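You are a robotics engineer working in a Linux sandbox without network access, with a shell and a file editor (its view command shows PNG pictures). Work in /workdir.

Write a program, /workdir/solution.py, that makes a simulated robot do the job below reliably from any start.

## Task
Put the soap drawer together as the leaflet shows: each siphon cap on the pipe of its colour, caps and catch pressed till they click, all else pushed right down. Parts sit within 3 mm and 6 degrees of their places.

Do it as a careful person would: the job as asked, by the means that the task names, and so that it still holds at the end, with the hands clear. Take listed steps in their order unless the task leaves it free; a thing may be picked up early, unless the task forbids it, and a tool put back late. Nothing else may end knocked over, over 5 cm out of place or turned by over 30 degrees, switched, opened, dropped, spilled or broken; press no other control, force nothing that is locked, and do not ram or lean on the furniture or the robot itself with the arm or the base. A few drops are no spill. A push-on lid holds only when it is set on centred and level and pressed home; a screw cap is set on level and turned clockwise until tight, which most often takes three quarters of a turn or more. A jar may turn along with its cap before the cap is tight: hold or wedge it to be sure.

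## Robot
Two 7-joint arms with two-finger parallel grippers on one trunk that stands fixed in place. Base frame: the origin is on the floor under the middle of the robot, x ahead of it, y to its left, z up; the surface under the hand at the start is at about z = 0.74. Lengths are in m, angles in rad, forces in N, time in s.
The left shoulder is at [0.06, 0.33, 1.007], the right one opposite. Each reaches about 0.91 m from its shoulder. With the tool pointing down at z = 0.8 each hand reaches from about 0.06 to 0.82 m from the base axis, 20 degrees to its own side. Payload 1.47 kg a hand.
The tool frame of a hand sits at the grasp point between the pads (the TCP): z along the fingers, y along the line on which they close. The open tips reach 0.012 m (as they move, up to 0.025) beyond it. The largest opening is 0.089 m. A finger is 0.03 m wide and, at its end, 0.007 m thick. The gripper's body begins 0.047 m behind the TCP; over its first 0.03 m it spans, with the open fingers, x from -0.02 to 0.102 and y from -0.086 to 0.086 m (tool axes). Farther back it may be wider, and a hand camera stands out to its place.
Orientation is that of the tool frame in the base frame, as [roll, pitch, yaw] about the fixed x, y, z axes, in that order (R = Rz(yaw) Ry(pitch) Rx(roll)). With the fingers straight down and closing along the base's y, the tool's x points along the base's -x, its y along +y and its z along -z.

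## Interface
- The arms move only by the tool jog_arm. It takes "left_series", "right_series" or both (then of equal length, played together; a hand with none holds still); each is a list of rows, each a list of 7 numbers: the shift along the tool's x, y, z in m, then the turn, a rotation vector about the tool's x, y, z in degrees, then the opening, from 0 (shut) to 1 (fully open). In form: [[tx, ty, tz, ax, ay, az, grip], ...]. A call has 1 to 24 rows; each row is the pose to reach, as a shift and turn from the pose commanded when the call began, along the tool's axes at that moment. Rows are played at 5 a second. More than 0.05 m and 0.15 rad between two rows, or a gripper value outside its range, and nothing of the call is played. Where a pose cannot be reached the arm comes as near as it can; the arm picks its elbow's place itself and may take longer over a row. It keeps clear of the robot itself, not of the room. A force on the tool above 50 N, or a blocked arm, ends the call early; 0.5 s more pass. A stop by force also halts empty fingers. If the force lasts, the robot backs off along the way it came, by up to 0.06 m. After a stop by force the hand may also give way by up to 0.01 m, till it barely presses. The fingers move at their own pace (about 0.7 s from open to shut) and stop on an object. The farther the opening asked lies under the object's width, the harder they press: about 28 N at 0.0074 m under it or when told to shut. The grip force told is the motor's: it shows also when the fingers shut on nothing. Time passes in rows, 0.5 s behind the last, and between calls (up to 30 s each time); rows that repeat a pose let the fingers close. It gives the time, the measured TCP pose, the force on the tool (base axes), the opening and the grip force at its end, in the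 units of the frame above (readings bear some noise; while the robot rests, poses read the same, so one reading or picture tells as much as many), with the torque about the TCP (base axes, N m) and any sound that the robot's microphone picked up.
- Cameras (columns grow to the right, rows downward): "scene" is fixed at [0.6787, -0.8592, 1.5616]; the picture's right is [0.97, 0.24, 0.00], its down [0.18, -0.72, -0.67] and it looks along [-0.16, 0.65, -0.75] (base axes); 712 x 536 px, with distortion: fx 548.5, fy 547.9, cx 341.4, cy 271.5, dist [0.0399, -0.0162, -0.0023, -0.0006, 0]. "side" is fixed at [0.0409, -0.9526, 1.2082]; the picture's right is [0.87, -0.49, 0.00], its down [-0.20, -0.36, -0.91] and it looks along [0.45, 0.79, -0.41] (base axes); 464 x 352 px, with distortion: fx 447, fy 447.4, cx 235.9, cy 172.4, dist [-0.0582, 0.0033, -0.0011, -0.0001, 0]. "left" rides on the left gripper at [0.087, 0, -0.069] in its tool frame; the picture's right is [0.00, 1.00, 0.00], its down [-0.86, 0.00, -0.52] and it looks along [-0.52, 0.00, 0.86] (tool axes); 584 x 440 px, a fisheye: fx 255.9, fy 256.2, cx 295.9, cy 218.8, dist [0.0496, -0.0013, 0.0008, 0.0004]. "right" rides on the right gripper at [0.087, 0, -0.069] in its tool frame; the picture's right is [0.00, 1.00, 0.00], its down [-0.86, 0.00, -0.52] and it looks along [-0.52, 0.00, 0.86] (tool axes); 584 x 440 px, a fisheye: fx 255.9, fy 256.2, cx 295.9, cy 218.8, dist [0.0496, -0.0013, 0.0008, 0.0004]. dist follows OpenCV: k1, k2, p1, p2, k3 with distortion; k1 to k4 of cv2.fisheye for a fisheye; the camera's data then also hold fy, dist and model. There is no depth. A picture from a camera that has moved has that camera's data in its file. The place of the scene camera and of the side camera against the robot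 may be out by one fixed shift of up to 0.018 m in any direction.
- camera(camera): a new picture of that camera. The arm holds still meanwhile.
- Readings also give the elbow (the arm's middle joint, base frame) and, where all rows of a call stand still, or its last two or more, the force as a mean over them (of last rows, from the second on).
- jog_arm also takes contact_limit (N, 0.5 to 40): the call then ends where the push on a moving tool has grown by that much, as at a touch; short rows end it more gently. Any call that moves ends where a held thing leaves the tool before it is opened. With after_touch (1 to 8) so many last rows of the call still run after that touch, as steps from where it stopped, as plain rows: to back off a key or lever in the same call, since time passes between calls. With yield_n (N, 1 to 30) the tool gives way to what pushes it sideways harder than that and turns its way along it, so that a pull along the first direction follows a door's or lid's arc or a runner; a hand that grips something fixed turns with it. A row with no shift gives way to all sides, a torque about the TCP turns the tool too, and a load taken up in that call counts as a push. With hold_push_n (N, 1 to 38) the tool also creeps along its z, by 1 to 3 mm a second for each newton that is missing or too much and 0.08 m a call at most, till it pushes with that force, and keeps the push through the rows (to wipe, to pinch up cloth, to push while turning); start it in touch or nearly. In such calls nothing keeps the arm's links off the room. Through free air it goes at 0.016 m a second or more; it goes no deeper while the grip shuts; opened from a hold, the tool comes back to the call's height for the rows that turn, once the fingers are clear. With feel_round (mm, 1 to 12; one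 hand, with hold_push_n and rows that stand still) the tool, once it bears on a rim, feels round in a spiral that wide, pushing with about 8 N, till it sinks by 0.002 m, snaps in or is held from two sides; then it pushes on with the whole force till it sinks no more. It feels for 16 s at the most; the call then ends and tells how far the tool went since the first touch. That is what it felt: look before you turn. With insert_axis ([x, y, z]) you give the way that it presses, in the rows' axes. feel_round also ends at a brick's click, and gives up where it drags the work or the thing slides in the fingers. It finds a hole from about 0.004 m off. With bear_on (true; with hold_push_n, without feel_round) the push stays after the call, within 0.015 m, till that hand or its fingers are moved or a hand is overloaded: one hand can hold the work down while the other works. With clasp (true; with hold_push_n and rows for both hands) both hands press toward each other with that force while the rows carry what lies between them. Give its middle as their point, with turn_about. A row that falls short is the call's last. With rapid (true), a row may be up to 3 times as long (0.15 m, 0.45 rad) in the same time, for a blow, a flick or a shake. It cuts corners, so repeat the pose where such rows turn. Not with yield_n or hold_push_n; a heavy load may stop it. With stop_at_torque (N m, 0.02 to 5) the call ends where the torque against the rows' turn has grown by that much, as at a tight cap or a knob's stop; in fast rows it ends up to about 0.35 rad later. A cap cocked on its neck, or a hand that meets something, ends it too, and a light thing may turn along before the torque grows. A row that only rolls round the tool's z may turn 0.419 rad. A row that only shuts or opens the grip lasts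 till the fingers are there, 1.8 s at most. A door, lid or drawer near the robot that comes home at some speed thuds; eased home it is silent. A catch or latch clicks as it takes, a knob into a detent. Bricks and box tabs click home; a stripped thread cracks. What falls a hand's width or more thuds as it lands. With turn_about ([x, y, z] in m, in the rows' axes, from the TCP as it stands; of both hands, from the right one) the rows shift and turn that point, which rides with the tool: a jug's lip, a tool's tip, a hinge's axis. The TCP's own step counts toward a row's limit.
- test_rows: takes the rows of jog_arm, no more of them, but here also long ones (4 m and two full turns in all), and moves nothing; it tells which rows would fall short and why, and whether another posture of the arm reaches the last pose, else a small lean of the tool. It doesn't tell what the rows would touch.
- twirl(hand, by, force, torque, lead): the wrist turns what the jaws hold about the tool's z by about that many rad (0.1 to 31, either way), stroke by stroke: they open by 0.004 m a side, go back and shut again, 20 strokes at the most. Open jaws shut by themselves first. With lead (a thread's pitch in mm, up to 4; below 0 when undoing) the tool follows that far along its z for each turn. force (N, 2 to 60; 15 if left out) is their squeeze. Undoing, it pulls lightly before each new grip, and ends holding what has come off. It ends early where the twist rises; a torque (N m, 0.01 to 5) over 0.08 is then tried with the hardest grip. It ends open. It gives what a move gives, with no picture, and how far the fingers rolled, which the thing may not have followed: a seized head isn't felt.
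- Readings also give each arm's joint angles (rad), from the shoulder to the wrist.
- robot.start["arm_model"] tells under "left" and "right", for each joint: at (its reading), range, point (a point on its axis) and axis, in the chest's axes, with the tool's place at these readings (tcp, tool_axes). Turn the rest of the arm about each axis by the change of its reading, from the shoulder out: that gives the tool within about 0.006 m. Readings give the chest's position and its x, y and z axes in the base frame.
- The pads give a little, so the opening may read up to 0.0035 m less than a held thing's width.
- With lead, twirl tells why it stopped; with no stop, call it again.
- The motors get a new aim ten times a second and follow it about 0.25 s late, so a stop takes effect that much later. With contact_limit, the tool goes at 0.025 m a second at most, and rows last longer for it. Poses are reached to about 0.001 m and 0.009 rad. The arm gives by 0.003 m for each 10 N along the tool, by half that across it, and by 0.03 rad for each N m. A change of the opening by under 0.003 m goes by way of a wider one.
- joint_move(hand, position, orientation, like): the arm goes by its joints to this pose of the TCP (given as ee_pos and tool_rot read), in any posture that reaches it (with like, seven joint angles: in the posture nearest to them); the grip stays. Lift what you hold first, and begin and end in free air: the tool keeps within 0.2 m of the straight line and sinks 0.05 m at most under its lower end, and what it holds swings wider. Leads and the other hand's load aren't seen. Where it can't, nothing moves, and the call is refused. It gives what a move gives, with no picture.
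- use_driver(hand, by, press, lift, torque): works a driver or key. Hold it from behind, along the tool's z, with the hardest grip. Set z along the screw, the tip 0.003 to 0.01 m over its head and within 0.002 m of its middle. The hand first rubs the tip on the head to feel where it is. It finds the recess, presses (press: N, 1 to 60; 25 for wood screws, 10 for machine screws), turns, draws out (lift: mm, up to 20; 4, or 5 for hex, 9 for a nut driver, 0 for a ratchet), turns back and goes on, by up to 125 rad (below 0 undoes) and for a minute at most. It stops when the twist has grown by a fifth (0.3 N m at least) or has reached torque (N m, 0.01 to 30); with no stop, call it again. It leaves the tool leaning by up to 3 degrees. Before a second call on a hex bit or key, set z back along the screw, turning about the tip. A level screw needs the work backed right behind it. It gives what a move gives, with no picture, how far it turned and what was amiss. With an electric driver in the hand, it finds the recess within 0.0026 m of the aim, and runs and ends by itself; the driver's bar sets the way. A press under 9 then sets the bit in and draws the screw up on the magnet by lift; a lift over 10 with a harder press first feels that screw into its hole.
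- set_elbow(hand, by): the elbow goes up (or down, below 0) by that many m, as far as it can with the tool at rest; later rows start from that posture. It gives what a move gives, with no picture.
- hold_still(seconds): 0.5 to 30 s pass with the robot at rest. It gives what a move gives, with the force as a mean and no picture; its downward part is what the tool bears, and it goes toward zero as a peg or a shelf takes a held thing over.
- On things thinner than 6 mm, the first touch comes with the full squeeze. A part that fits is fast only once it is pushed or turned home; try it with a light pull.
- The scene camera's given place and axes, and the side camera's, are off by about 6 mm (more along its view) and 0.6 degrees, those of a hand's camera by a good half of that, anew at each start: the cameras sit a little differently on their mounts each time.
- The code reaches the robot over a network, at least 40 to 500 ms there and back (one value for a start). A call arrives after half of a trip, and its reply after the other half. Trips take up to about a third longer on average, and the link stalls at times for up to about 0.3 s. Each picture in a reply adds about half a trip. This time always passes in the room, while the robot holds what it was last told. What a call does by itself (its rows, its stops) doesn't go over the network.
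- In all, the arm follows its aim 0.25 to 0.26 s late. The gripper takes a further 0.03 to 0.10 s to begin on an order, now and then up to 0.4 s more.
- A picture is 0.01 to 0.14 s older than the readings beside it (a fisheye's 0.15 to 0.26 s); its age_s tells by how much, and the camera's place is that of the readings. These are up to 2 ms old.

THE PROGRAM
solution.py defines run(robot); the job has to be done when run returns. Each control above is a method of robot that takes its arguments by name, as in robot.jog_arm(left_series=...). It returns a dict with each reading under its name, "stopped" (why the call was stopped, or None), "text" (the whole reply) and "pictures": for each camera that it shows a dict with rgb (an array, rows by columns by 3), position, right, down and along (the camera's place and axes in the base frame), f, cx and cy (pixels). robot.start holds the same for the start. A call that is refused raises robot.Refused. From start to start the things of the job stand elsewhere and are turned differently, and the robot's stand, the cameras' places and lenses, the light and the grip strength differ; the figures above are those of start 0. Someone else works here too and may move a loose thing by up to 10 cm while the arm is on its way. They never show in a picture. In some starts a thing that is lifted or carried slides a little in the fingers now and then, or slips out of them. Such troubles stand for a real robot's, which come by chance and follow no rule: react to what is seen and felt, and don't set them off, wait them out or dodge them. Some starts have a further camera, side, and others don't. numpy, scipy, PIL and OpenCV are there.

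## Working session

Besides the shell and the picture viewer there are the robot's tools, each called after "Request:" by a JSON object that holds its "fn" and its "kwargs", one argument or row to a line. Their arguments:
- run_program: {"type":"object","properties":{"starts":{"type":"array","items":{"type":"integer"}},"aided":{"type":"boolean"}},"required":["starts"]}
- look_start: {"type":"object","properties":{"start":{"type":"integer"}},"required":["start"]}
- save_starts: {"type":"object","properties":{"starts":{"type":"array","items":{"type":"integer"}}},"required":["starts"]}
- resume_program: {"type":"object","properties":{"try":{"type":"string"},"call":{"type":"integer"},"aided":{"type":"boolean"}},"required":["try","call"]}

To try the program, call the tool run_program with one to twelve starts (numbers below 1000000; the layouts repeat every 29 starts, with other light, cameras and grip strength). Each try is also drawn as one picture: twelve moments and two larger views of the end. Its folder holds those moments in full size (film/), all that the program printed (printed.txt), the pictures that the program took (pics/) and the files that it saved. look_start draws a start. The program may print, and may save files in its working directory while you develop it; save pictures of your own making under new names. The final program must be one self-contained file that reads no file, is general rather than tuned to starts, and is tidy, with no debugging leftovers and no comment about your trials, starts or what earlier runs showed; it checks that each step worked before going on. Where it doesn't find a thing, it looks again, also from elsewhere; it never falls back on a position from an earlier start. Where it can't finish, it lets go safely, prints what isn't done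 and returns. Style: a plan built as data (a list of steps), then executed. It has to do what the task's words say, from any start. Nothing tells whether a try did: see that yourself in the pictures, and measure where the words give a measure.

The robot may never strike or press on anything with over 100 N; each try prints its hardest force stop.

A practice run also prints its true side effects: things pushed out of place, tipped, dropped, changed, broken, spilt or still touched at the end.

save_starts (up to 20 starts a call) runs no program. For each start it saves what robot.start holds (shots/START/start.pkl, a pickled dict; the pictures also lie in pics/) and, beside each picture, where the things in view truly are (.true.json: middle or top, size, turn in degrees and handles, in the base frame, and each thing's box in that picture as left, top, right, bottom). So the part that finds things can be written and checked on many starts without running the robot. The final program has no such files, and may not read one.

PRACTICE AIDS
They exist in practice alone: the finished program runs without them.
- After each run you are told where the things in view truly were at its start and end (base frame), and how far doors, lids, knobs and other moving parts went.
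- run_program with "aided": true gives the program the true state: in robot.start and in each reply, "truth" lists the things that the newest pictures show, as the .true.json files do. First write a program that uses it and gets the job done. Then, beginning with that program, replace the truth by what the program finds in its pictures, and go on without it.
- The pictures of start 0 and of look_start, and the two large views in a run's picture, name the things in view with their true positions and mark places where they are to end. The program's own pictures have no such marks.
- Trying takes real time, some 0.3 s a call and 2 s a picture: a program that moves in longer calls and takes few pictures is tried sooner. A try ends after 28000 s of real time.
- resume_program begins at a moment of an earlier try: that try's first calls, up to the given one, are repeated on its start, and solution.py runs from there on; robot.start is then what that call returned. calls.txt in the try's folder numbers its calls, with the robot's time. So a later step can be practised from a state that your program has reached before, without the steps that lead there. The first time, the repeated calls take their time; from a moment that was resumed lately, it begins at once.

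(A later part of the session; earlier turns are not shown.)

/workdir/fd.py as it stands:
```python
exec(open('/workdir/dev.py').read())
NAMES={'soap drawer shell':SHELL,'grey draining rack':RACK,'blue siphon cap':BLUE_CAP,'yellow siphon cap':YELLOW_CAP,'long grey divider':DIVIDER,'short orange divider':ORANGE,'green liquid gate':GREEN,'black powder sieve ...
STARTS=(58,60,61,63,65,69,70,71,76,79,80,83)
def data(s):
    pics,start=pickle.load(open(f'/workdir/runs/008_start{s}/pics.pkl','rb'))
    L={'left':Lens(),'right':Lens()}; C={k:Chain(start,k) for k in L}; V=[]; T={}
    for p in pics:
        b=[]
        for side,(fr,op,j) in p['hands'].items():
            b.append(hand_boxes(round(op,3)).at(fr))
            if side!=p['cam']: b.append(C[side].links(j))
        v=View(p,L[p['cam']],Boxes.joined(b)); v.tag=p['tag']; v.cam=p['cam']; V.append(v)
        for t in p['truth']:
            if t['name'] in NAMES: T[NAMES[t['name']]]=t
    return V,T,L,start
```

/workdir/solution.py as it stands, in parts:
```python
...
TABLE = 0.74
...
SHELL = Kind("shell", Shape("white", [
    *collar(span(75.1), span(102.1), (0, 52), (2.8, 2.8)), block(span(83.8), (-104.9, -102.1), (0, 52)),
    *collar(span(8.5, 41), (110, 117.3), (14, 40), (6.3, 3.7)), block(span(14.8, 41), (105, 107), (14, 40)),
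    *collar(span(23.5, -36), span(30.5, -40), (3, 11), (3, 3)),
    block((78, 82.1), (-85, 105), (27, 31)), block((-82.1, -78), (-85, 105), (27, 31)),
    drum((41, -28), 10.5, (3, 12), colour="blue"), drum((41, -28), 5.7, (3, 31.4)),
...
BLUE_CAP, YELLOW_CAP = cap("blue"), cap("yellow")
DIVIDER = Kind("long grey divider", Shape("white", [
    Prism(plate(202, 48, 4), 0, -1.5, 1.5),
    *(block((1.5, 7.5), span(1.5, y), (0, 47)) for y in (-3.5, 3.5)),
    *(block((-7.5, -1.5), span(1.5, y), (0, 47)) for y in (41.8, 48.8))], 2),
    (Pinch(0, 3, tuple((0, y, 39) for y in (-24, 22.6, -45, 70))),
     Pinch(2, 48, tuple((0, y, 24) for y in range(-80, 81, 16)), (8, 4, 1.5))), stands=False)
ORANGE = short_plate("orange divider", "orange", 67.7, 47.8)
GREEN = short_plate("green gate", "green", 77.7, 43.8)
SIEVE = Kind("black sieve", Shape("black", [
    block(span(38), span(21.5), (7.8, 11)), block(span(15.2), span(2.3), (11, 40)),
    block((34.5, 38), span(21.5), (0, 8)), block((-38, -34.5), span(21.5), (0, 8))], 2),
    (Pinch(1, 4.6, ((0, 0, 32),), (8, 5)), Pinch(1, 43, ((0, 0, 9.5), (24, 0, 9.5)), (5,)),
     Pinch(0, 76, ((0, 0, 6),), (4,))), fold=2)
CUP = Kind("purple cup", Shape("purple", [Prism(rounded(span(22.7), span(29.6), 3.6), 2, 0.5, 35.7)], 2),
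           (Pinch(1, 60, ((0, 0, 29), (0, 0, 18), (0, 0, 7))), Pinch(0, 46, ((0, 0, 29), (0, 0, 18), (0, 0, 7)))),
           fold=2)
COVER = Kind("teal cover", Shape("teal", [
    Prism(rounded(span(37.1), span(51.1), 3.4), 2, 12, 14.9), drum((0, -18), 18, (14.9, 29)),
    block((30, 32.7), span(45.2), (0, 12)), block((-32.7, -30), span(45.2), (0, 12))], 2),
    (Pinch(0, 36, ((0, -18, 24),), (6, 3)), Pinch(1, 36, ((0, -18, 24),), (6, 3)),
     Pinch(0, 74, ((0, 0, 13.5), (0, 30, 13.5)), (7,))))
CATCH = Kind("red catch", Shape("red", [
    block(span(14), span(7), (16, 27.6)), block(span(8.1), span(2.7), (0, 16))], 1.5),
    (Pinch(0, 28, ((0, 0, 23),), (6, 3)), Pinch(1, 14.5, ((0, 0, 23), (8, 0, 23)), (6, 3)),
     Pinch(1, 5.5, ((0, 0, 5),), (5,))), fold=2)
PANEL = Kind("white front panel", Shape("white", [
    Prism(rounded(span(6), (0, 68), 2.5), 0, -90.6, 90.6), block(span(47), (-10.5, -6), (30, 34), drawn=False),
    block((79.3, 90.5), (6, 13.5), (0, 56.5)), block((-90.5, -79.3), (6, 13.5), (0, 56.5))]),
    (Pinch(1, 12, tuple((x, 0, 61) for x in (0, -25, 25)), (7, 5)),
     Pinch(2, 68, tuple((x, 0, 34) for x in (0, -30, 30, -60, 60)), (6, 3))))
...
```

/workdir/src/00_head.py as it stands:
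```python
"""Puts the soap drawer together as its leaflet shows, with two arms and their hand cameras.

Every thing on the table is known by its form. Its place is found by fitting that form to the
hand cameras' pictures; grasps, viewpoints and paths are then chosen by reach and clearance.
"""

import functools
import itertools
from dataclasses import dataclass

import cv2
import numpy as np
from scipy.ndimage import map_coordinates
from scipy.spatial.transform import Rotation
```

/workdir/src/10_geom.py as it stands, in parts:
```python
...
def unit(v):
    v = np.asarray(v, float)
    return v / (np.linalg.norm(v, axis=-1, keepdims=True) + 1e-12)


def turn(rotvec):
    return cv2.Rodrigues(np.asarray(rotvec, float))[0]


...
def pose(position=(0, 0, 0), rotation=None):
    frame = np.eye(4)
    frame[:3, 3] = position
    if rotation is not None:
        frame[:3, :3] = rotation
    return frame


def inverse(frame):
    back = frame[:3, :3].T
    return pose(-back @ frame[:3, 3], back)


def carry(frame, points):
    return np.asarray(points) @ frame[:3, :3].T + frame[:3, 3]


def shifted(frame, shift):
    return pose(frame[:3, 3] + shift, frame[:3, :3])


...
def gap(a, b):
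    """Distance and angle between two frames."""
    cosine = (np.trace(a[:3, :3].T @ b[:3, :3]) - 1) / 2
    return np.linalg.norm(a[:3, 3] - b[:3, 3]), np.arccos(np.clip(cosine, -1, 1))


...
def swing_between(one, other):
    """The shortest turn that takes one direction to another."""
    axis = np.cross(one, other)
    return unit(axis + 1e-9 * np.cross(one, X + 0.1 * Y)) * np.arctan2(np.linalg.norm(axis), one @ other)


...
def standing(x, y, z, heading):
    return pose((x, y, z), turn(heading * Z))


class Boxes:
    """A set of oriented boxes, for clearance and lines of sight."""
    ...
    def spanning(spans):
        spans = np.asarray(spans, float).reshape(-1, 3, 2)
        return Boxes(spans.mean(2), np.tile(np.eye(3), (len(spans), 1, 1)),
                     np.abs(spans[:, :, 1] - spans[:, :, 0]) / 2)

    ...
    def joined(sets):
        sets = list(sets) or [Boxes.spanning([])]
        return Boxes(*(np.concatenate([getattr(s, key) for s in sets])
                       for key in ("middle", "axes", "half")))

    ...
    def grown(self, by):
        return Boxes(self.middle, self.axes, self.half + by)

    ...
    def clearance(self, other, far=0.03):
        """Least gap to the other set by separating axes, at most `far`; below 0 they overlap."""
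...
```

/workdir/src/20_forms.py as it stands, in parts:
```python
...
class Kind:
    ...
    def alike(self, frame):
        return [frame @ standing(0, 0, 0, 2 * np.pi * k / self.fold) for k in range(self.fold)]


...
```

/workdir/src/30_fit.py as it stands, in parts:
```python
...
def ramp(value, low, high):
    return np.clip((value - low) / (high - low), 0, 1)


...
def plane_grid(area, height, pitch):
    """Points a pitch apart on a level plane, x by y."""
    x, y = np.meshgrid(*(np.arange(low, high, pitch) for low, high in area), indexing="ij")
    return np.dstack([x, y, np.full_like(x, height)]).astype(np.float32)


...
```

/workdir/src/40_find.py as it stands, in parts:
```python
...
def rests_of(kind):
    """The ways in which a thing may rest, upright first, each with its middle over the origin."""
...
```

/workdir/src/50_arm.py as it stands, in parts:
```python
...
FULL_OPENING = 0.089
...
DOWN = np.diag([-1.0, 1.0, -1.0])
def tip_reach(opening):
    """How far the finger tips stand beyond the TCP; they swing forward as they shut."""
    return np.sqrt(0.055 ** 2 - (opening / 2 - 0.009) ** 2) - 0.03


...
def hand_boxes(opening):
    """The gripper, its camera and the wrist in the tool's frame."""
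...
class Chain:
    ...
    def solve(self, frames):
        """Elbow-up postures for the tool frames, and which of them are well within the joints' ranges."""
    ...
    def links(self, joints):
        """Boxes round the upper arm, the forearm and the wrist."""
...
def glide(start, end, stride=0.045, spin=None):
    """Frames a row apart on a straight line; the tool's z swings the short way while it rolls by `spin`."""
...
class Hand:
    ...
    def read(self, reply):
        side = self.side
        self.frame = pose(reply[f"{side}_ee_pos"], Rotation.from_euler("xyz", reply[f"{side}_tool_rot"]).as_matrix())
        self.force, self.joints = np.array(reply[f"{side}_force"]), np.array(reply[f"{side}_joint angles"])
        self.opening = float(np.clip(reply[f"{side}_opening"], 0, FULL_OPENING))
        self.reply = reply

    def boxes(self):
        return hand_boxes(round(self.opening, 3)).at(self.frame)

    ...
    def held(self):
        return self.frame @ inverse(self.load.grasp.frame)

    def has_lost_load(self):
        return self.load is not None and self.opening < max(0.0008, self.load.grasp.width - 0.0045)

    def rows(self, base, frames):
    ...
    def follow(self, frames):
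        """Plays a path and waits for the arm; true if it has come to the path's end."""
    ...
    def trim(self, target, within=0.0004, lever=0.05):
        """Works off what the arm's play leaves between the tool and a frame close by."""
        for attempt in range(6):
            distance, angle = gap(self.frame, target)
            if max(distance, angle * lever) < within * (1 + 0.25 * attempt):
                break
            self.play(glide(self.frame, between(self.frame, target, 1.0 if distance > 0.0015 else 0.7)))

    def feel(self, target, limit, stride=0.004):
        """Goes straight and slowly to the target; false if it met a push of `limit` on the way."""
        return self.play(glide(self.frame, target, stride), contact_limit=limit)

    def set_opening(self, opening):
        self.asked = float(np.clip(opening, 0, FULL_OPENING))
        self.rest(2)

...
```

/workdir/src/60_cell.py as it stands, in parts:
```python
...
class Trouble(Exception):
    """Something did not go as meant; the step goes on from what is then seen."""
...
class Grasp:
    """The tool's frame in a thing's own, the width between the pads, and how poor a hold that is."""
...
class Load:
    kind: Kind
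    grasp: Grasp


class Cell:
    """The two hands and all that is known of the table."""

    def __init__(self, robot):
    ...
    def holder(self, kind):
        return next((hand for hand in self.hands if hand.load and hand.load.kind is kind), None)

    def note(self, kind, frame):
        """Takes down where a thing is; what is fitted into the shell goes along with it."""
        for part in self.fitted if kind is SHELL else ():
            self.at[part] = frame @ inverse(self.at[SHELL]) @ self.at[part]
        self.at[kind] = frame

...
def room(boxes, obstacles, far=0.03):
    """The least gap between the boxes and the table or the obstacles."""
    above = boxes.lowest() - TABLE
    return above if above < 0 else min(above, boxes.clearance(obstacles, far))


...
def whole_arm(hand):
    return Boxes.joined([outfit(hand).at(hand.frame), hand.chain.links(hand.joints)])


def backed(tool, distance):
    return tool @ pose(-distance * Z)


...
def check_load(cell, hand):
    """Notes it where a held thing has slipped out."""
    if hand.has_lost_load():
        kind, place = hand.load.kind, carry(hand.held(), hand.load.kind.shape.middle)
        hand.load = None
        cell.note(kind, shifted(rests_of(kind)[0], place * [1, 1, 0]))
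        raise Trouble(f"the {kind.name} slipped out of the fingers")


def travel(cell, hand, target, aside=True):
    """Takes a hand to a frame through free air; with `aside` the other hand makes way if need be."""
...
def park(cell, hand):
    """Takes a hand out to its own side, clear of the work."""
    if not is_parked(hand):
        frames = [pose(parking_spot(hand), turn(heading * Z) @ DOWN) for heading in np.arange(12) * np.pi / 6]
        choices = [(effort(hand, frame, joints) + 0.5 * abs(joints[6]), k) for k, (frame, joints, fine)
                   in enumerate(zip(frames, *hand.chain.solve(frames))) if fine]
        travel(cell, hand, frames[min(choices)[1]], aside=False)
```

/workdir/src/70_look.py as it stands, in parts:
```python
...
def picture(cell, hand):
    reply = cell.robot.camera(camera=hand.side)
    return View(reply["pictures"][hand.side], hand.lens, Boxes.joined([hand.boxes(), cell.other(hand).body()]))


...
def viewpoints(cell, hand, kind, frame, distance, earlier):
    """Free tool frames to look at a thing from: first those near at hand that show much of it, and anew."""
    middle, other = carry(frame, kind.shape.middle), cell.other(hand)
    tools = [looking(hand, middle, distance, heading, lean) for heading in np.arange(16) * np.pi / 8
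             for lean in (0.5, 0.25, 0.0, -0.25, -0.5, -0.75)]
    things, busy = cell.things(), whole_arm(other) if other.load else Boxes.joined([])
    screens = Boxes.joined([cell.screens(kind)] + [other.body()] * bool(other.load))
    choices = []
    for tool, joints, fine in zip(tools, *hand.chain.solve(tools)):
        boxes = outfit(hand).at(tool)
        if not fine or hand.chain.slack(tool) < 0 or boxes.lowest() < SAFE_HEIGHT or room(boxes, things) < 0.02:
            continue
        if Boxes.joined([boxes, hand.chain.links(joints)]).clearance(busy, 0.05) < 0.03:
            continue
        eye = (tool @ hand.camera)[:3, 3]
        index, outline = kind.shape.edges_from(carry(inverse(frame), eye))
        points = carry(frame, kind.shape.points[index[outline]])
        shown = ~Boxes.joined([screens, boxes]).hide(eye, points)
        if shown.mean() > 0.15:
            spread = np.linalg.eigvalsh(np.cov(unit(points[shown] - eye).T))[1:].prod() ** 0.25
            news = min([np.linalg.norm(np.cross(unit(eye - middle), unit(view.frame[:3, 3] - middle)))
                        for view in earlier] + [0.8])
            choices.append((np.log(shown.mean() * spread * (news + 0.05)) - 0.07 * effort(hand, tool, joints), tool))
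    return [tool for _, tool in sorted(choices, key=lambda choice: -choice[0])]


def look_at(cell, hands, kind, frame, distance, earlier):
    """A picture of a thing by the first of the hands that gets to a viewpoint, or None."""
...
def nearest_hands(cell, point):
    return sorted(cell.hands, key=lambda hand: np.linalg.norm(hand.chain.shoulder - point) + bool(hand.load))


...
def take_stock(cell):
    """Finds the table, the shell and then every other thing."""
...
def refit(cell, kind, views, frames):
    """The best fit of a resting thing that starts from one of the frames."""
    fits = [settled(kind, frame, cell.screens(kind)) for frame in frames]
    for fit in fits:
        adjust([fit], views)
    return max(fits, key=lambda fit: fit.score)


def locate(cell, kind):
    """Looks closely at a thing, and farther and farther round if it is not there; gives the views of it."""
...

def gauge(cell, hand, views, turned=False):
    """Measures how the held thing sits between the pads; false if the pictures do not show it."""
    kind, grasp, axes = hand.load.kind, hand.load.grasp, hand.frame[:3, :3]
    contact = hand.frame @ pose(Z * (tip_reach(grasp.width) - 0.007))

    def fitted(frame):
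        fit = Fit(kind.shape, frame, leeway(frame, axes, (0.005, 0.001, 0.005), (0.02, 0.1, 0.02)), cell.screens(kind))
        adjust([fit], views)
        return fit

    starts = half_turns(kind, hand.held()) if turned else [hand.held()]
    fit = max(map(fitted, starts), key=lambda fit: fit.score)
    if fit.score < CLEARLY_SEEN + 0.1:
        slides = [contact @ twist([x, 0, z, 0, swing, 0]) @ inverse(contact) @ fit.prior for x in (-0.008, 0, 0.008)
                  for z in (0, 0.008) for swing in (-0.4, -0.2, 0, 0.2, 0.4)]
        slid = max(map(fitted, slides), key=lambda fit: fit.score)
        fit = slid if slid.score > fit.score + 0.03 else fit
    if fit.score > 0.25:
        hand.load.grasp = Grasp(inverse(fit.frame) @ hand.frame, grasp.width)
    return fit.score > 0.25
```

```bash
cd /workdir && cat > src/80_grasp.py <<'E'

# ---------------------------------------------------------------- choosing grasps

BACK_OFF = 0.045
TILTS = np.radians([0, 12, -12, 24, -24, 36, -36, 48, -48])
PICK_SPARES, RELEASE_SPARES = (0.016, 0.009, 0.005), (0.007, 0.004)


@dataclass
class Stand:
    """A hand at a thing: its grasp, the thing's frame, how wide the fingers may open there, and the cost."""
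    hand: Hand
    grasp: Grasp
    thing: np.ndarray
    opening: float
    cost: float = 0.0

    @property
    def tool(self):
        return self.thing @ self.grasp.frame


@functools.lru_cache(None)
def grasps_of(kind, pressing=False):
    """Every grasp that a thing's pinches allow, or every way to press on it."""
    grasps = []
    for rank, pinch in enumerate(pinch for pinch in kind.pinches if (pinch.width == 0) == pressing):
        width, across = pinch.width / 1000, np.eye(3)[pinch.axis]
        ways = [side * axis for axis in np.delete(np.eye(3), pinch.axis, 0) for side in (1, -1)]
        for (k, point), (j, depth), way, tilt in itertools.product(
                enumerate(pinch.points), enumerate(pinch.depths), ways, TILTS):
            aside = np.cross(across, way)
            along = way * np.cos(tilt) + aside * np.sin(tilt)
            tip = (point + way * (depth - 15 * abs(np.sin(tilt))) + aside * 10 * np.sin(2 * tilt)) / 1000
            grasps += [Grasp(pose(tip - along * tip_reach(width), np.c_[np.cross(closing, along), closing, along]),
                             width, 0.25 * rank + 0.02 * k + 0.12 * j) for closing in (across, -across)]
    return grasps


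def drawing_back(tool, opening):
    """The room that a hand takes on its way to a frame or from it."""
    return Boxes.joined([hand_boxes(round(opening, 3)).at(backed(tool, share * BACK_OFF))
                         for share in np.linspace(0, 1, 4)])


def lifting(tool, opening):
    return Boxes.joined([hand_boxes(round(opening, 3)).at(shifted(tool, rise * Z)) for rise in (0, 0.02, 0.04)])


@functools.lru_cache(None)
def goes_round(kind, grasp, opening):
    """Whether the hand gets into a grasp without meeting the thing itself."""
    return drawing_back(grasp.frame, opening).clearance(kind.shape.boxes, 0.0) > -0.0008


def stands(cell, hand, kind, frame, grasps, spares):
    """For each grasp that it can, the best way for a hand to take or leave a thing in a frame."""
    frames, obstacles, found = np.array(kind.alike(frame)), cell.things(kind), []
    tools = frames @ np.reshape([grasp.frame for grasp in grasps], (-1, 1, 4, 4))
    tilt = np.arccos(np.clip(-tools[..., 2, 2], -1, 1))
    slack = np.minimum(hand.chain.slack(tools), hand.chain.slack(pose(0.05 * Z) @ tools))
    likely = (tilt < 1.0) & (slack > 0)
    joints, fine = hand.chain.solve(tools[likely])
    costs = 2 * tilt ** 2 + 0.2 * ramp(slack, 0.03, 0)
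    costs[likely] += np.where(fine, 0.2 * ramp(np.abs(joints[:, 6]), 2.0, 2.85), np.inf)
    costs[~likely] = np.inf
    for grasp, row, bounds in zip(grasps, tools, costs):
        best = Stand(hand, grasp, frame, 0.0, np.inf)
        for k, (rank, spare) in itertools.product(np.argsort(bounds), enumerate(spares)):
            cost, opening = bounds[k] + grasp.cost + 0.2 * rank, min(FULL_OPENING, grasp.width + spare)
            if cost < best.cost and goes_round(kind, grasp, opening):
                wide = room(Boxes.joined([drawing_back(row[k], opening), lifting(row[k], grasp.width)]), obstacles, 0.004)
                cost += 0.6 * ramp(wide, 0.004, 0)
                if wide > 0.0008 and cost < best.cost:
                    best = Stand(hand, grasp, frames[k], opening, cost)
        found += [best] * bool(best.cost < np.inf)
    return sorted(found, key=lambda stand: stand.cost)


def all_stands(cell, kind, frame, grasps, spares):
    return sorted((stand for hand in cell.hands for stand in stands(cell, hand, kind, frame, grasps, spares)),
                  key=lambda stand: stand.cost)


def picks_of(cell, kind, frame):
    return all_stands(cell, kind, frame, grasps_of(kind), PICK_SPARES)


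def best_carry(cell, kind, picks, frame):
    """The best of the picks from which the same hand can leave the thing in the frame, with that stand."""
    pairs = []
    for hand in cell.hands:
        own = {pick.grasp: pick for pick in picks if pick.hand is hand}
        pairs += [(own[place.grasp], place) for place in stands(cell, hand, kind, frame, list(own), RELEASE_SPARES)]
    return min(pairs, key=lambda pair: pair[0].cost + pair[1].cost, default=None)


def free_frames(cell, kind, rests):
    """Frames in which a thing could rest on free table, first where both hands reach best."""
    radius = np.linalg.norm(kind.shape.corners - kind.shape.middle, axis=1).max()
    spots, obstacles = cell.ground.grid[::6, ::6].reshape(-1, 3), cell.things(kind)
    spots = sorted(spots[cell.ground.margin(spots) > radius + 0.02],
                   key=lambda spot: max(np.linalg.norm(hand.chain.shoulder - spot) for hand in cell.hands))
    for spot, rest, heading in itertools.product(spots, rests, np.arange(0, 2 * np.pi / min(kind.fold, 2), np.pi / 4)):
        frame = standing(*spot[:2], 0, heading) @ rest
        if spot[0] > 0.36 and kind.shape.boxes.at(frame).clearance(obstacles) > 0.028:
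            yield frame


def best_stopover(cell, kind, picks, rests, goal=None):
    """A pick and a place on the table for a thing; if a goal is given, one from which it can be carried there."""
    pairs = (best_carry(cell, kind, picks, frame) for frame in itertools.islice(free_frames(cell, kind, rests), 60))
    for pick, place in itertools.islice(filter(None, pairs), 8):
        if goal is None or best_carry(cell, kind, picks_of(cell, kind, place.thing), goal):
            return pick, place
    return None


def meeting(giver, taker):
    """A frame above the table in which both hands can have their grasps on a thing, or None."""
    one, other = giver.grasp.frame, taker.grasp.frame
    if not -0.6 < one[:3, 2] @ other[:3, 2] < 0.75 or drawing_back(one, giver.grasp.width + 0.012).clearance(
            drawing_back(other, taker.grasp.width + PICK_SPARES[0]), 0.008) < 0.007:
        return None
    across, up, outward = unit(other[:3, 2] - one[:3, 2]), -unit(other[:3, 2] + one[:3, 2]), giver.hand.outward
    level = np.c_[np.cross(outward, Z), outward, Z] @ np.c_[np.cross(across, up), across, up].T
    frames = np.array([pose((ahead, 0, TABLE + 0.2), turn(heading * Z) @ level) @ pose(-(one + other)[:3, 3] / 2)
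                       for heading in (0, 0.35, -0.35, 0.7, -0.7) for ahead in (0.5, 0.44, 0.56)])
    postures = [stand.hand.chain.solve(frames @ stand.grasp.frame) for stand in (giver, taker)]
    for frame, giving, gives, taking, takes in zip(frames, *postures[0], *postures[1]):
        if gives and takes and giver.hand.chain.links(giving).clearance(taker.hand.chain.links(taking)) > 0.02:
            return frame
    return None


def best_handover(cell, kind, picks, goal):
    """The stands of a hand that can pick a thing and of the other, which can take it from there to the goal."""
    places = [Stand(place.hand, Grasp(same @ place.grasp.frame, place.grasp.width), goal, 0.0, place.cost)
              for place in all_stands(cell, kind, goal, grasps_of(kind), RELEASE_SPARES)[:150]
              for same in kind.alike(np.eye(4))[::max(1, kind.fold // 4)]]
    pairs = [(pick, place) for pick in picks[:150] for place in places if pick.hand is not place.hand]
    for pick, place in sorted(pairs, key=lambda pair: pair[0].cost + pair[1].cost):
        frame = meeting(pick, place)
        if frame is not None:
            return pick, Stand(place.hand, place.grasp, frame, min(FULL_OPENING, place.grasp.width + PICK_SPARES[0]))
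    return None


def ease(cell, step, shell):
    """How easily the hand that is to bring a part reaches its place, were the shell in that frame."""
    spot = pose(carry(shell, step.place[:3, 3] * [1, 1, 0]) + 0.11 * Z, DOWN)
    near = nearest_hands(cell, cell.at.get(step.kind, shell)[:3, 3])
    return min(hand.chain.slack(spot) for hand in near[:2 if step.kind is DIVIDER else 1])


def best_slide(cell, steps):
    """A pinch on the shell and a frame to slide it to, where the steps left are easier; or None."""
    shell, obstacles = cell.at[SHELL], cell.things(SHELL, *cell.fitted, steps[-1].kind)
    whole = Boxes.joined([SHELL.shape.boxes, steps[-1].kind.shape.boxes.at(steps[-1].place).grown(0.004)])

    def worth(frame):
        eases = np.minimum([ease(cell, step, frame) for step in steps], 0.03)
        cramped = ramp(whole.at(frame).clearance(obstacles), 0.004, 0.0)
        return (eases[0] + eases.min() + eases.mean()) / 3 - 0.05 * gap(frame, shell)[0] - 0.1 * cramped

    frames = [shifted(shell, (x, y, 0)) for x in np.arange(-0.24, 0.07, 0.015) for y in np.arange(-0.18, 0.19, 0.015)]
    worths, needed = np.array([worth(frame) for frame in frames]), worth(shell) + 0.012
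    obstacles, picks = cell.things(SHELL, *cell.fitted), picks_of(cell, SHELL, shell)
    tight = min(0.008, SHELL.shape.boxes.at(shell).clearance(obstacles) - 0.001)
    for frame in (frames[k] for k in np.argsort(-worths) if worths[k] > needed):
        path = np.array(glide(shell, frame, 0.015))
        if cell.ground.margin(carry(frame, whole.middle)).min() < 0.02 or any(
                SHELL.shape.boxes.at(on).clearance(obstacles) < tight for on in path):
            continue
        for pick in picks[:40]:
            tools = path @ pick.grasp.frame
            if (pick.hand.chain.slack(tools).min() > 0 and all(room(drawing_back(tool, pick.opening), obstacles) > 0.004
                                                               for tool in tools) and pick.hand.chain.solve(tools)[1].all()):
                return pick, frame
    return None
E
cat > src/90_act.py <<'E'

# ---------------------------------------------------------------- handling things

HOVER = 0.064
TOUCH, FIRM_PUSH, CLICK_PUSH = 5.0, 14.0, 30.0
NUDGES = np.array([(0, 0), (0, 0), (1, 0), (-1, 0), (0, 1), (0, -1)]) * 0.0012


def draw_back(hand, distance=BACK_OFF):
    hand.follow(glide(hand.frame, backed(hand.frame, distance), 0.009))


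def lift(hand, height):
    hand.follow(glide(hand.frame, shifted(hand.frame, height * Z), 0.009))


def seize(cell, kind, stand, views):
    """Comes up to a thing, makes sure by one more look that it is still there, and shuts the fingers on it."""
    hand, giver, before = stand.hand, cell.holder(kind), cell.where(kind)
    hand.asked = stand.opening
    travel(cell, hand, backed(stand.tool, BACK_OFF), aside=not giver)
    view = picture(cell, hand)
    if not remeasure(cell, kind, [view], keep=False) or not remeasure(cell, kind, [view] + views):
        raise Trouble(f"the {kind.name} is no longer where it was seen")
    thing = cell.where(kind) @ inverse(before) @ stand.thing
    if kind.fold > 2:
        thing[:3, :3] = turn(swing_between(stand.thing[:3, 2], thing[:3, 2])) @ stand.thing[:3, :3]
    tool = thing @ stand.grasp.frame
    if gap(tool, stand.tool)[0] > 0.005 or gap(tool, stand.tool)[1] > 0.12:
        raise Trouble(f"the {kind.name} has moved")
    hand.trim(backed(tool, 0.03), 0.0007)
    if hand.feel(tool, TOUCH) or gap(hand.frame, tool)[0] < 0.003:
        hand.trim(tool, 0.0007)
        hand.set_opening(0)
        load = Load(kind, Grasp(inverse(thing) @ hand.frame, stand.grasp.width))
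        if kind is SHELL or load.fills(hand.opening):
            hand.load = load
            return
        hand.set_opening(stand.opening)
    draw_back(hand)
    raise Trouble(f"the fingers did not get hold of the {kind.name}")


def take(cell, kind, pick, views):
    seize(cell, kind, pick, views)
    lift(pick.hand, 0.04)
    check_load(cell, pick.hand)


def let_go(cell, hand, opening):
    cell.note(hand.load.kind, hand.held())
    hand.load = None
    hand.set_opening(opening)
    draw_back(hand)


def put_down(cell, place):
    hand = place.hand
    travel(cell, hand, shifted(place.tool, 0.03 * Z))
    hand.feel(shifted(place.tool, -0.006 * Z), TOUCH / 2, 0.002)
    check_load(cell, hand)
    let_go(cell, hand, place.opening)


def watch(cell, hand, earlier=()):
    """Pictures of a held thing, by its own hand's camera and by the other's."""
    own = picture(cell, hand)
    other = look_at(cell, [cell.other(hand)], hand.load.kind, hand.held(), 0.2, [own, *earlier])
    hand.rest()
    check_load(cell, hand)
    return [own] + [other] * bool(other)


def hand_over(cell, giver, taker):
    """Passes a thing on in the air, once the pictures show that it is held as was thought."""
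    kind, grasp = giver.load.kind, giver.load.grasp
    travel(cell, giver, taker.thing @ grasp.frame)
    views = watch(cell, giver)
    views += watch(cell, giver, views[1:])[1:]
    if not gauge(cell, giver, views, turned=True):
        raise Trouble(f"the {kind.name} was not seen in the hand")
    if gap(grasp.frame, giver.load.grasp.frame)[1] > 0.15 or gap(grasp.frame, giver.load.grasp.frame)[0] > 0.02:
        return
    seize(cell, kind, Stand(taker.hand, taker.grasp, giver.held(), taker.opening), views[1:])
    let_go(cell, giver, grasp.width + 0.012)
    park(cell, giver)


def slide(cell, pick, frame):
    seize(cell, SHELL, pick, [])
    pick.hand.feel(frame @ pick.hand.load.grasp.frame, FIRM_PUSH, 0.005)
    let_go(cell, pick.hand, pick.opening)
    locate(cell, SHELL)


def follow_shell(cell, views):
    """Brings the shell's frame up to date from pictures of the work on it."""
    if not remeasure(cell, SHELL, views):
        locate(cell, SHELL)
        raise Trouble("the shell had to be found again")


def push_down(hand, force, depth):
    """Pushes straight down until it meets the force; true if a click was heard on the way."""
    clicked, bottom = False, shifted(hand.frame, -depth * Z)
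    for _ in range(2):
        hand.feel(bottom, force, 0.002)
        clicked |= hand.heard("click")
    return clicked


def insert(cell, step, place):
    """Lines a held part up over its place, feels it in and pushes it home; true if it clicked."""
    hand, seat = place.hand, inverse(cell.at[SHELL]) @ place.thing

    def aim(height, nudge=(0, 0)):
        return cell.at[SHELL] @ pose((*nudge, height)) @ seat @ hand.load.grasp.frame

    def height():
        return hand.held()[2, 3] - TABLE - seat[2, 3]

    travel(cell, hand, aim(HOVER - seat[2, 3]))
    for k, nudge in enumerate(NUDGES):
        views = watch(cell, hand) if k == 0 else [picture(cell, each) for each in cell.hands[:len(views)]]
        follow_shell(cell, views)
        if not gauge(cell, hand, views):
            raise Trouble(f"the {step.kind.name} was not seen in the hand")
        if gap(aim(0), place.tool)[0] > 0.012 or gap(aim(0), place.tool)[1] > 0.1:
            return False
        hand.trim(aim(height(), nudge), 0.0007)
        if hand.feel(aim(step.entry + 0.003, nudge), TOUCH):
            hand.trim(aim(step.entry + 0.003, nudge), 0.0003, step.lever)
            hand.feel(aim(-0.002, nudge), TOUCH, 0.002)
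        check_load(cell, hand)
        if height() < step.entry - 0.005:
            clicked = hand.heard("click") | push_down(hand, step.push, height() + 0.012)
            hand.rest()
            let_go(cell, hand, place.opening)
            return clicked
        lift(hand, max(0.006, HOVER - seat[2, 3] - height()))
    raise Trouble(f"the {step.kind.name} would not go in")


def press(cell, step):
    """Presses a part home with the shut fingers; true if it clicked."""
    stand = next(iter(all_stands(cell, step.kind, cell.at[step.kind], grasps_of(step.kind, True), (0,))), None)
    if stand is None:
        raise Trouble(f"no hand gets at the {step.kind.name} to press it")
    stand.hand.asked = 0.0
    travel(cell, stand.hand, shifted(stand.tool, 0.03 * Z))
    stand.hand.trim(shifted(stand.tool, 0.005 * Z), 0.0007)
    clicked = push_down(stand.hand, step.push, 0.017 + misplacement(cell, step)[1])
    lift(stand.hand, 0.04)
    return clicked


def misplacement(cell, step):
    """How far a part is beside its place, how far above it, and by how much it is turned."""
    goal, frame = cell.at[SHELL] @ step.place, cell.at[step.kind]
    off = carry(frame, step.kind.shape.middle) - carry(goal, step.kind.shape.middle)
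    angle = min(gap(same, goal)[1] for same in step.kind.alike(frame))
    return np.linalg.norm(off[:2]), off[2], np.arccos(min(1, frame[2, 2])) if step.kind.fold > 2 else angle


def inspect(cell, step):
    """Looks at a part in the shell from two sides; false if it is not seen there."""
    views, frame = [], cell.at[step.kind]
    for _ in range(2):
        views += filter(None, [look_at(cell, nearest_hands(cell, frame[:3, 3]), step.kind, frame, 0.17, views)])
    follow_shell(cell, views)
    return remeasure(cell, step.kind, views)
E
cat > src/95_plan.py <<'E'

# ---------------------------------------------------------------- the plan

@dataclass
class Step:
    """A part, its place in the shell's frame, how far above that it first meets its guides, and whether it clicks."""
    kind: Kind
    place: np.ndarray
    entry: float
    clicks: bool = False

    @property
    def push(self):
        return CLICK_PUSH if self.clicks else FIRM_PUSH

    @property
    def lever(self):
        return np.linalg.norm(self.kind.shape.corners[:, :2], axis=1).max().clip(0.03, 0.06)


def at(x, y, z, degrees=0):
    return standing(x / 1000, y / 1000, z / 1000, np.radians(degrees))


PLAN = [
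    Step(BLUE_CAP, at(41, -28, 12), entry=0.022, clicks=True),
    Step(YELLOW_CAP, at(41, 60, 12), entry=0.022, clicks=True),
    Step(DIVIDER, at(5, 0, 3), entry=0.049),
    Step(ORANGE, at(40.75, 0, 3, 90), entry=0.049),
    Step(GREEN, at(-35.75, 45.3, 3, 90), entry=0.049),
    Step(SIEVE, at(-35.75, 73.2, 3), entry=0.049),
    Step(CUP, at(-36, -40, 3), entry=0.008),
    Step(COVER, at(40.75, -51, 40), entry=0.012),
    Step(CATCH, at(41, 113.6, 24), entry=0.016, clicks=True),
    Step(PANEL, at(0, -111.5, 0), entry=0.052),
]


def steady_rests(kind):
    """The ways of resting in which a thing can be left on the table."""
    sizes = [np.ptp(carry(rest, kind.shape.corners), axis=0) for rest in rests_of(kind)]
    return [rest for k, (rest, size) in enumerate(zip(rests_of(kind), sizes))
            if size[2] < 1.5 * size[:2].min() or k == 0 and kind.stands]


def best_way(cell, step, picks):
    """The plainest way on for a part: its name, the pick that it begins with, and the stand that it leads to."""
    kind, goal = step.kind, cell.at[SHELL] @ step.place
    ways = (("carry", lambda: best_carry(cell, kind, picks, goal)),
            ("put down", lambda: kind.stands and best_stopover(cell, kind, picks, rests_of(kind)[:1], goal)),
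            ("hand over", lambda: best_handover(cell, kind, picks, goal)),
            ("put down", lambda: best_stopover(cell, kind, picks, steady_rests(kind))))
    return next(((name, *pair) for name, way in ways if (pair := way())), (None, None, None))


def holding(hand):
    return [Stand(hand, hand.load.grasp, hand.held(), hand.opening)]


def fetch(cell, steps):
    """Finds a part and picks it up; where its place is hard to reach, the shell is brought nearer first."""
    step = steps[0]
    views = locate(cell, step.kind)
    picks = picks_of(cell, step.kind, cell.at[step.kind])
    pair = best_carry(cell, step.kind, picks, cell.at[SHELL] @ step.place)
    if not pair or pair[1].cost > 0.6:
        move = (ease(cell, step, cell.at[SHELL]) < 0 or step is PLAN[-1]) and best_slide(cell, steps)
        if move:
            return slide(cell, *move)
    pick = pair[0] if pair else best_way(cell, step, picks)[1]
    if pick is None:
        raise Trouble(f"no hand can get hold of the {step.kind.name}")
    take(cell, step.kind, pick, views)


def deliver(cell, step, hand):
    """Takes a held part on toward its place; true if it clicked in."""
    way, _, stand = best_way(cell, step, holding(hand))
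    if way == "carry":
        return insert(cell, step, stand)
    if way is None:
        raise Trouble(f"there is no way on for the {step.kind.name}")
    put_down(cell, stand) if way == "put down" else hand_over(cell, hand, stand)
    return False


def is_over_place(cell, step):
    if step.kind not in cell.at:
        return False
    aside, above, angle = misplacement(cell, step)
    return aside < 0.004 and above < step.entry - 0.003 and angle < 0.15


def carry_out(cell, steps):
    """Works at the first of the steps until the pictures show it done; false if that does not come about."""
    step, clicked, presses = steps[0], False, 0
    for _ in range(24):
        try:
            if hand := cell.holder(step.kind):
                clicked = deliver(cell, step, hand)
            elif not (is_over_place(cell, step) and inspect(cell, step) and is_over_place(cell, step)):
                presses = 0
                fetch(cell, steps)
            elif misplacement(cell, step)[1] < 0.0015 and (clicked or presses or not step.clicks):
                cell.fitted.append(step.kind)
                return True
            elif presses < 2:
                presses += 1
                clicked |= press(cell, step)
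            else:
                fetch(cell, steps)
        except Trouble as trouble:
            print(f"{step.kind.name}: {trouble}")
    return False


def stand_clear(cell):
    """Puts down whatever is still held, and takes both hands away."""
    for hand in cell.hands:
        with contextlib.suppress(Trouble):
            if hand.load and (pair := best_stopover(cell, hand.load.kind, holding(hand), steady_rests(hand.load.kind))):
                put_down(cell, pair[1])
        with contextlib.suppress(Trouble):
            park(cell, hand)


def run(robot):
    cell, left = Cell(robot), list(PLAN)
    for _ in range(3):
        try:
            take_stock(cell)
        except Trouble as trouble:
            print(trouble)
            continue
        while left and carry_out(cell, left):
            left.pop(0)
        break
    stand_clear(cell)
    print("Not done: " + ", ".join(step.kind.name for step in left) if left else "The drawer is put together.")
E
python - <<'E'
import re
def sub(f,a,b,n=1):
    s=open(f).read(); assert a in s,(f,a); open(f,'w').write(s.replace(a,b,n))
sub('src/00_head.py','import functools','import contextlib\nimport functools')
sub('src/50_arm.py','''    def has_lost_load(self):
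        return self.load is not None and self.opening < max(0.0008, self.load.grasp.width - 0.0045)
''','''    def heard(self, sound):
        return sound in self.reply["text"]
''')
sub('src/60_cell.py','''    kind: Kind
    grasp: Grasp

''','''    kind: Kind
    grasp: Grasp

    def fills(self, opening):
        return max(0.0008, self.grasp.width - 0.0045) < opening < self.grasp.width + 0.003

''')
sub('src/60_cell.py','if hand.has_lost_load():','if hand.load and not hand.load.fills(hand.opening):')
sub('src/60_cell.py','''    def note(self''','''    def where(self, kind):
        return self.holder(kind).held() if self.holder(kind) else self.at[kind]

    def note(self''')
sub('src/70_look.py','''    things, busy = cell.things(), whole_arm(other) if other.load else Boxes.joined([])
''','''    busy = Boxes.joined([whole_arm(other).at(pose(-drop * Z)) for drop in (0, 0.06) if other.load])
    things = cell.things()
''')
sub('src/70_look.py','''    return max(fits, key=lambda fit: fit.score)


def locate''','''    return max(fits, key=lambda fit: fit.score + 0.015 * (fit is fits[0]))


def locate''')
sub('src/70_look.py','def gauge(cell, hand, views, turned=False):','def gauge(cell, hand, views, turned=False, keep=True):')
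sub('src/70_look.py','''    if fit.score > 0.25:
        hand.load.grasp = Grasp(inverse(fit.frame) @ hand.frame, grasp.width)
    return fit.score > 0.25
''','''    if fit.score > 0.25 and keep:
        hand.load.grasp = Grasp(inverse(fit.frame) @ hand.frame, grasp.width)
    return fit.score > 0.25


def remeasure(cell, kind, views, keep=True):
    """Whether the pictures show a thing about where it is taken to be; if so, its frame is set right."""
    if cell.holder(kind):
        return gauge(cell, cell.holder(kind), views, keep=keep)
    fit = refit(cell, kind, views, [cell.at[kind]])
    if fit.score > 0.25 and keep:
        cell.note(kind, fit.frame)
    return fit.score > 0.25
''')
E
cat > mock.py <<'E'
# planner-only mock over the saved layouts
exec(open('/workdir/fd.py').read())
import sys
class G:
    grid=plane_grid(WORK_AREA,TABLE,0.005)
    def __init__(s,back): s.back=back; s.back_row=Boxes.spanning([[(back,1.3),(-0.25,0.3),(TABLE-0.01,TABLE+0.27)],[(1.0,1.3),(-0.7,0.7),(TABLE-0.01,TABLE+0.27)]])
    def margin(s,p): return np.minimum(np.minimum(p[...,0]-0.27,s.back-p[...,0]),0.6-np.abs(p[...,1]))
def layout(s,variant=0):
    d={}
    for f in glob.glob(f'/workdir/shots/{s}/pics/*.true.json'):
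        for t in json.load(open(f))['things']: d[t['name']]=t
    class R: start=pickle.load(open(f'/workdir/shots/{s}/start.pkl','rb'))
    cell=Cell(R)
    for n,k in NAMES.items():
        if n not in d: continue
        t=d[n]; yaw=np.radians(t['yaw']+90*(k in (ORANGE,GREEN))); sg=1 if variant%2 else -1
        Rm=turn(yaw*Z)@turn(sg*np.radians(t['tilt'])*Y)
        if k is DIVIDER and t['tilt']>60: Rm=turn(yaw*Z)@turn(sg*np.pi/2*Y); t['centre'][2]=max(t['centre'][2],0.7475)
        F=pose(t['centre']-Rm@k.shape.middle,Rm)
        if t['tilt']==0 and F[2,3]<TABLE+0.002: F[2,3]=TABLE
        cell.at[k]=F
    back=max(carry(F,k.shape.corners)[:,0].max() for k,F in cell.at.items() if abs(F[1,3])<0.3)+0.03
    cell.ground=G(back); return cell
def show(st): return '%s w%.0f t%.0f c%.2f'%(st.hand.side[0],st.grasp.width*1000,np.degrees(np.arccos(min(1,-st.tool[2,2]))),st.cost)
if __name__=='__main__':
  for s in map(int,sys.argv[1:]):
    cell=layout(s,s); out=[]; t0=time.time()
    def locate(c,k): return []
    def take(c,k,p,v): p.hand.frame=p.tool; p.hand.load=Load(k,p.grasp); cur.append('pick '+show(p))
    def slide(c,p,f): cur.append('SLIDE %s %s'%(p.hand.side[0],np.round((f-c.at[SHELL])[:2,3]*100,1))); c.note(SHELL,f)
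    def put_down(c,p): cur.append('PUT '+show(p)+str(np.round(p.thing[:2,3],2))); c.note(p.hand.load.kind,p.thing); p.hand.load=None
    def hand_over(c,g,t): cur.append('HAND '+show(t)); t.hand.load=Load(g.load.kind,t.grasp); t.hand.frame=t.tool; g.load=None
    def insert(c,st,p): cur.append('in '+show(p)); c.note(st.kind,p.thing); p.hand.load=None; return True
    for k,step in enumerate(PLAN):
        cur=[]; ok=False
        if step.kind not in cell.at: out.append(step.kind.name+' unseen'); cell.at[step.kind]=cell.at[SHELL]@step.place; cell.fitted.append(step.kind); continue
        try:
            for _ in range(8):
                h=cell.holder(step.kind)
                if h:
                    if deliver(cell,step,h): ok=True; break
                else: fetch(cell,PLAN[k:])
        except Trouble as e: cur.append('FAIL '+str(e))
        for h in cell.hands: h.load=None
        cell.at[step.kind]=cell.at[SHELL]@step.place; cell.fitted.append(step.kind)
        tot=sum(float(c.split(' c')[1][:4]) for c in cur if ' c' in c and 'FAIL' not in c)
        if not ok or len(cur)>2 or tot>1.0 or len(sys.argv)<4: out.append(step.kind.name.split()[-1 if step.kind not in (ORANGE,) else 0]+': '+', '.join(cur)+('' if ok else ' !!!'))
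    print(s,'%.0fs'%(time.time()-t0),' | '.join(out),flush=True)
E
python mock.py 0 1
```

```text
0 8s cap: pick l w24 t0 c0.00, in l w24 t0 c0.00 | cap: pick r w24 t0 c0.00, in r w24 t0 c0.00 | divider: pick r w48 t12 c0.54, HAND l w3 t45 c0.00, in l w3 t0 c0.00 | orange: pick l w3 t0 c0.12, in l w3 t0 c0.12 | gate: pick l w3 t0 c0.00, in l w3 t0 c0.00 | sieve: pick r w5 t0 c0.14, in r w5 t0 c0.00 | cup: pick r w60 t0 c0.00, in r w60 t0 c0.00 | cover: pick r w36 t0 c0.00, in r w36 t0 c0.00 | catch: pick l w28 t12 c0.23, in l w28 t12 c0.28 | panel: pick r w12 t0 c0.14, in r w12 t0 c0.15
1 9s cap: pick l w24 t0 c0.00, in l w24 t0 c0.00 | cap: pick l w24 t0 c0.00, in l w24 t0 c0.00 | divider: pick l w10 t48 c2.00, in l w10 t42 c1.67 | orange: pick l w3 t0 c0.12, in l w3 t0 c0.12 | gate: pick l w3 t0 c0.00, in l w3 t0 c0.00 | sieve: pick r w5 t0 c0.00, in r w5 t0 c0.00 | cup: pick r w60 t0 c0.09, in r w60 t0 c0.00 | cover: pick r w36 t0 c0.00, in r w36 t0 c0.00 | catch: FAIL no hand can get hold of the red catch !!! | panel: pick l w12 t0 c0.14, in l w12 t0 c0.15
```

```bash
cd /workdir && python - <<'E'
def sub(f,a,b,n=1):
    s=open(f).read(); assert a in s,(f,a); open(f,'w').write(s.replace(a,b,n))
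sub('src/95_plan.py','''    ways = (("carry", lambda: best_carry(cell, kind, picks, goal)),
            ("put down", lambda: kind.stands and best_stopover(cell, kind, picks, rests_of(kind)[:1], goal)),
            ("hand over", lambda: best_handover(cell, kind, picks, goal)),
''','''    direct = best_carry(cell, kind, picks, goal)
    ways = (("carry", lambda: direct and (kind.stands or direct[1].cost < 1.0) and direct),
            ("put down", lambda: kind.stands and best_stopover(cell, kind, picks, rests_of(kind)[:1], goal)),
            ("hand over", lambda: best_handover(cell, kind, picks, goal)),
            ("carry", lambda: direct),
''')
sub('src/95_plan.py','pick = pair[0] if pair else best_way(cell, step, picks)[1]','pick = best_way(cell, step, picks)[1]')
E
(python mock.py $(seq 0 14) > o1.txt 2>&1 & python mock.py $(seq 15 28) > o2.txt 2>&1; wait); cat o1.txt o2.txt
```

```text
0 13s divider: pick r w48 t12 c0.54, HAND l w3 t45 c0.00, in l w3 t0 c0.00
1 14s divider: pick l w10 t12 c0.69, HAND r w3 t39 c0.00, in r w3 t0 c0.00 | catch: FAIL no hand can get hold of the red catch !!!
2 9s divider: SLIDE r [-15.   -1.5], pick l w48 t48 c2.05, HAND r w3 t45 c0.00, in r w3 t0 c0.00
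3 16s divider: SLIDE r [ 0.  -1.5], pick l w48 t0 c0.43, HAND r w3 t45 c0.00, in r w3 t0 c0.00 | orange: pick l w3 t24 c0.37, in l w3 t24 c0.71 | gate: pick l w3 t36 c0.79, in l w3 t36 c0.90 | sieve: FAIL no hand can get hold of the black sieve !!! | catch: SLIDE l [-16.5   7.5], pick l w14 t36 c1.16, PUT l w14 t36 c1.07[ 0.38 -0.12], pick r w28 t0 c0.02, in r w28 t0 c0.32
4 14s divider: pick l w10 t0 c0.54, HAND r w3 t45 c0.00, in r w3 t0 c0.00 | cup: pick r w46 t12 c0.52, PUT r w46 t12 c0.34[0.38 0.  ], pick l w60 t0 c0.00, in l w60 t0 c0.00 | catch: SLIDE l [-10.5   4.5], pick l w28 t0 c0.18, in l w28 t0 c0.25
5 13s divider: pick l w48 t0 c0.44, HAND r w3 t45 c0.00, in r w3 t0 c0.00 | cup: pick r w46 t36 c1.22, PUT r w46 t36 c1.04[ 0.38 -0.15], pick l w60 t0 c0.00, in l w60 t0 c0.00
6 13s divider: pick l w48 t24 c0.96, HAND r w3 t45 c0.00, in r w3 t0 c0.00
7 16s divider: pick l w48 t0 c0.49, HAND r w3 t45 c0.00, in r w3 t0 c0.00 | sieve: pick l w5 t36 c1.25, in l w5 t36 c0.91 | catch: SLIDE l [-7.5  6. ], pick l w14 t42 c1.64, HAND r w28 t61 c0.00, in r w28 t36 c0.79
8 18s divider: pick l w48 t0 c0.44, HAND r w3 t45 c0.00, in r w3 t0 c0.00 | catch: SLIDE l [-6.   1.5], pick l w14 t24 c1.17, PUT l w14 t24 c0.68[ 0.38 -0.09], pick r w28 t0 c0.02, in r w28 t0 c0.32
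9 12s divider: pick l w48 t0 c0.39, HAND r w3 t45 c0.00, in r w3 t0 c0.00 | cup: SLIDE l [-3.  -4.5], pick l w46 t36 c1.27, PUT l w46 t36 c1.04[0.38 0.  ], pick l w60 t0 c0.00, in l w60 t0 c0.00
10 14s divider: pick l w48 t0 c0.44, HAND r w3 t45 c0.00, in r w3 t0 c0.00
11 13s divider: SLIDE r [-7.5 -3. ], pick l w48 t0 c0.37, HAND r w3 t45 c0.00, in r w3 t0 c0.00 | cup: pick r w60 t54 c1.94, PUT r w60 t54 c1.94[0.38 0.  ], pick r w60 t0 c0.00, in r w60 t0 c0.00
12 9s divider: SLIDE r [-9.  3.], pick l w48 t0 c0.43, HAND r w3 t45 c0.00, in r w3 t0 c0.00 | sieve: FAIL no hand can get hold of the black sieve !!! | catch: pick r w28 t48 c1.46, in r w28 t48 c1.46
13 10s divider: pick l w48 t0 c0.67, HAND r w3 t45 c0.00, in r w3 t0 c0.00
14 11s divider: pick l w48 t0 c0.50, HAND r w3 t45 c0.00, in r w3 t0 c0.00 | cup: pick r w60 t36 c0.93, in r w60 t36 c0.99
15 11s divider: pick l w48 t0 c0.50, HAND r w3 t45 c0.00, in r w3 t0 c0.00
16 10s divider: pick l w10 t0 c0.50, HAND r w3 t45 c0.00, in r w3 t0 c0.00
17 15s divider: SLIDE l [-16.5  -7.5], pick l w48 t0 c0.44, HAND r w3 t45 c0.00, in r w3 t0 c0.00
18 11s sieve: pick r w76 t12 c0.89, PUT r w76 t12 c0.89[0.38 0.  ], pick l w5 t0 c0.00, in l w5 t0 c0.06
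19 14s divider: pick l w48 t0 c0.44, HAND r w3 t45 c0.00, in r w3 t0 c0.00
20 12s divider: pick l w48 t12 c0.61, HAND r w3 t45 c0.00, in r w3 t0 c0.00
21 24s divider: pick l w48 t12 c0.64, HAND r w3 t45 c0.00, in r w3 t0 c0.00 | cup: FAIL no hand can get hold of the purple cup !!! | catch: pick l w14 t42 c1.80, HAND r w28 t61 c0.00, in r w28 t36 c0.79
22 9s 
23 10s divider: pick r w48 t0 c0.44, HAND l w3 t45 c0.00, in l w3 t0 c0.00
24 11s catch: pick l w28 t24 c0.37, in l w28 t24 c1.03
25 8s divider: SLIDE r [-15.   0.], pick l w48 t12 c0.83, HAND r w3 t45 c0.00, in r w3 t0 c0.00
26 9s divider: pick l w48 t0 c0.51, HAND r w3 t45 c0.00, in r w3 t0 c0.00
27 11s divider: pick l w48 t0 c0.58, HAND r w3 t45 c0.00, in r w3 t0 c0.00 | catch: pick l w28 t24 c0.49, in l w28 t24 c0.57
28 14s divider: pick l w48 t0 c0.57, HAND r w3 t45 c0.00, in r w3 t0 c0.00 | sieve: SLIDE l [-13.5   1.5], pick r w5 t0 c0.01, in r w5 t0 c0.00 | cup: pick r w46 t12 c0.70, PUT r w46 t12 c0.34[ 0.38 -0.12], pick l w60 t0 c0.00, in l w60 t0 c0.00
```

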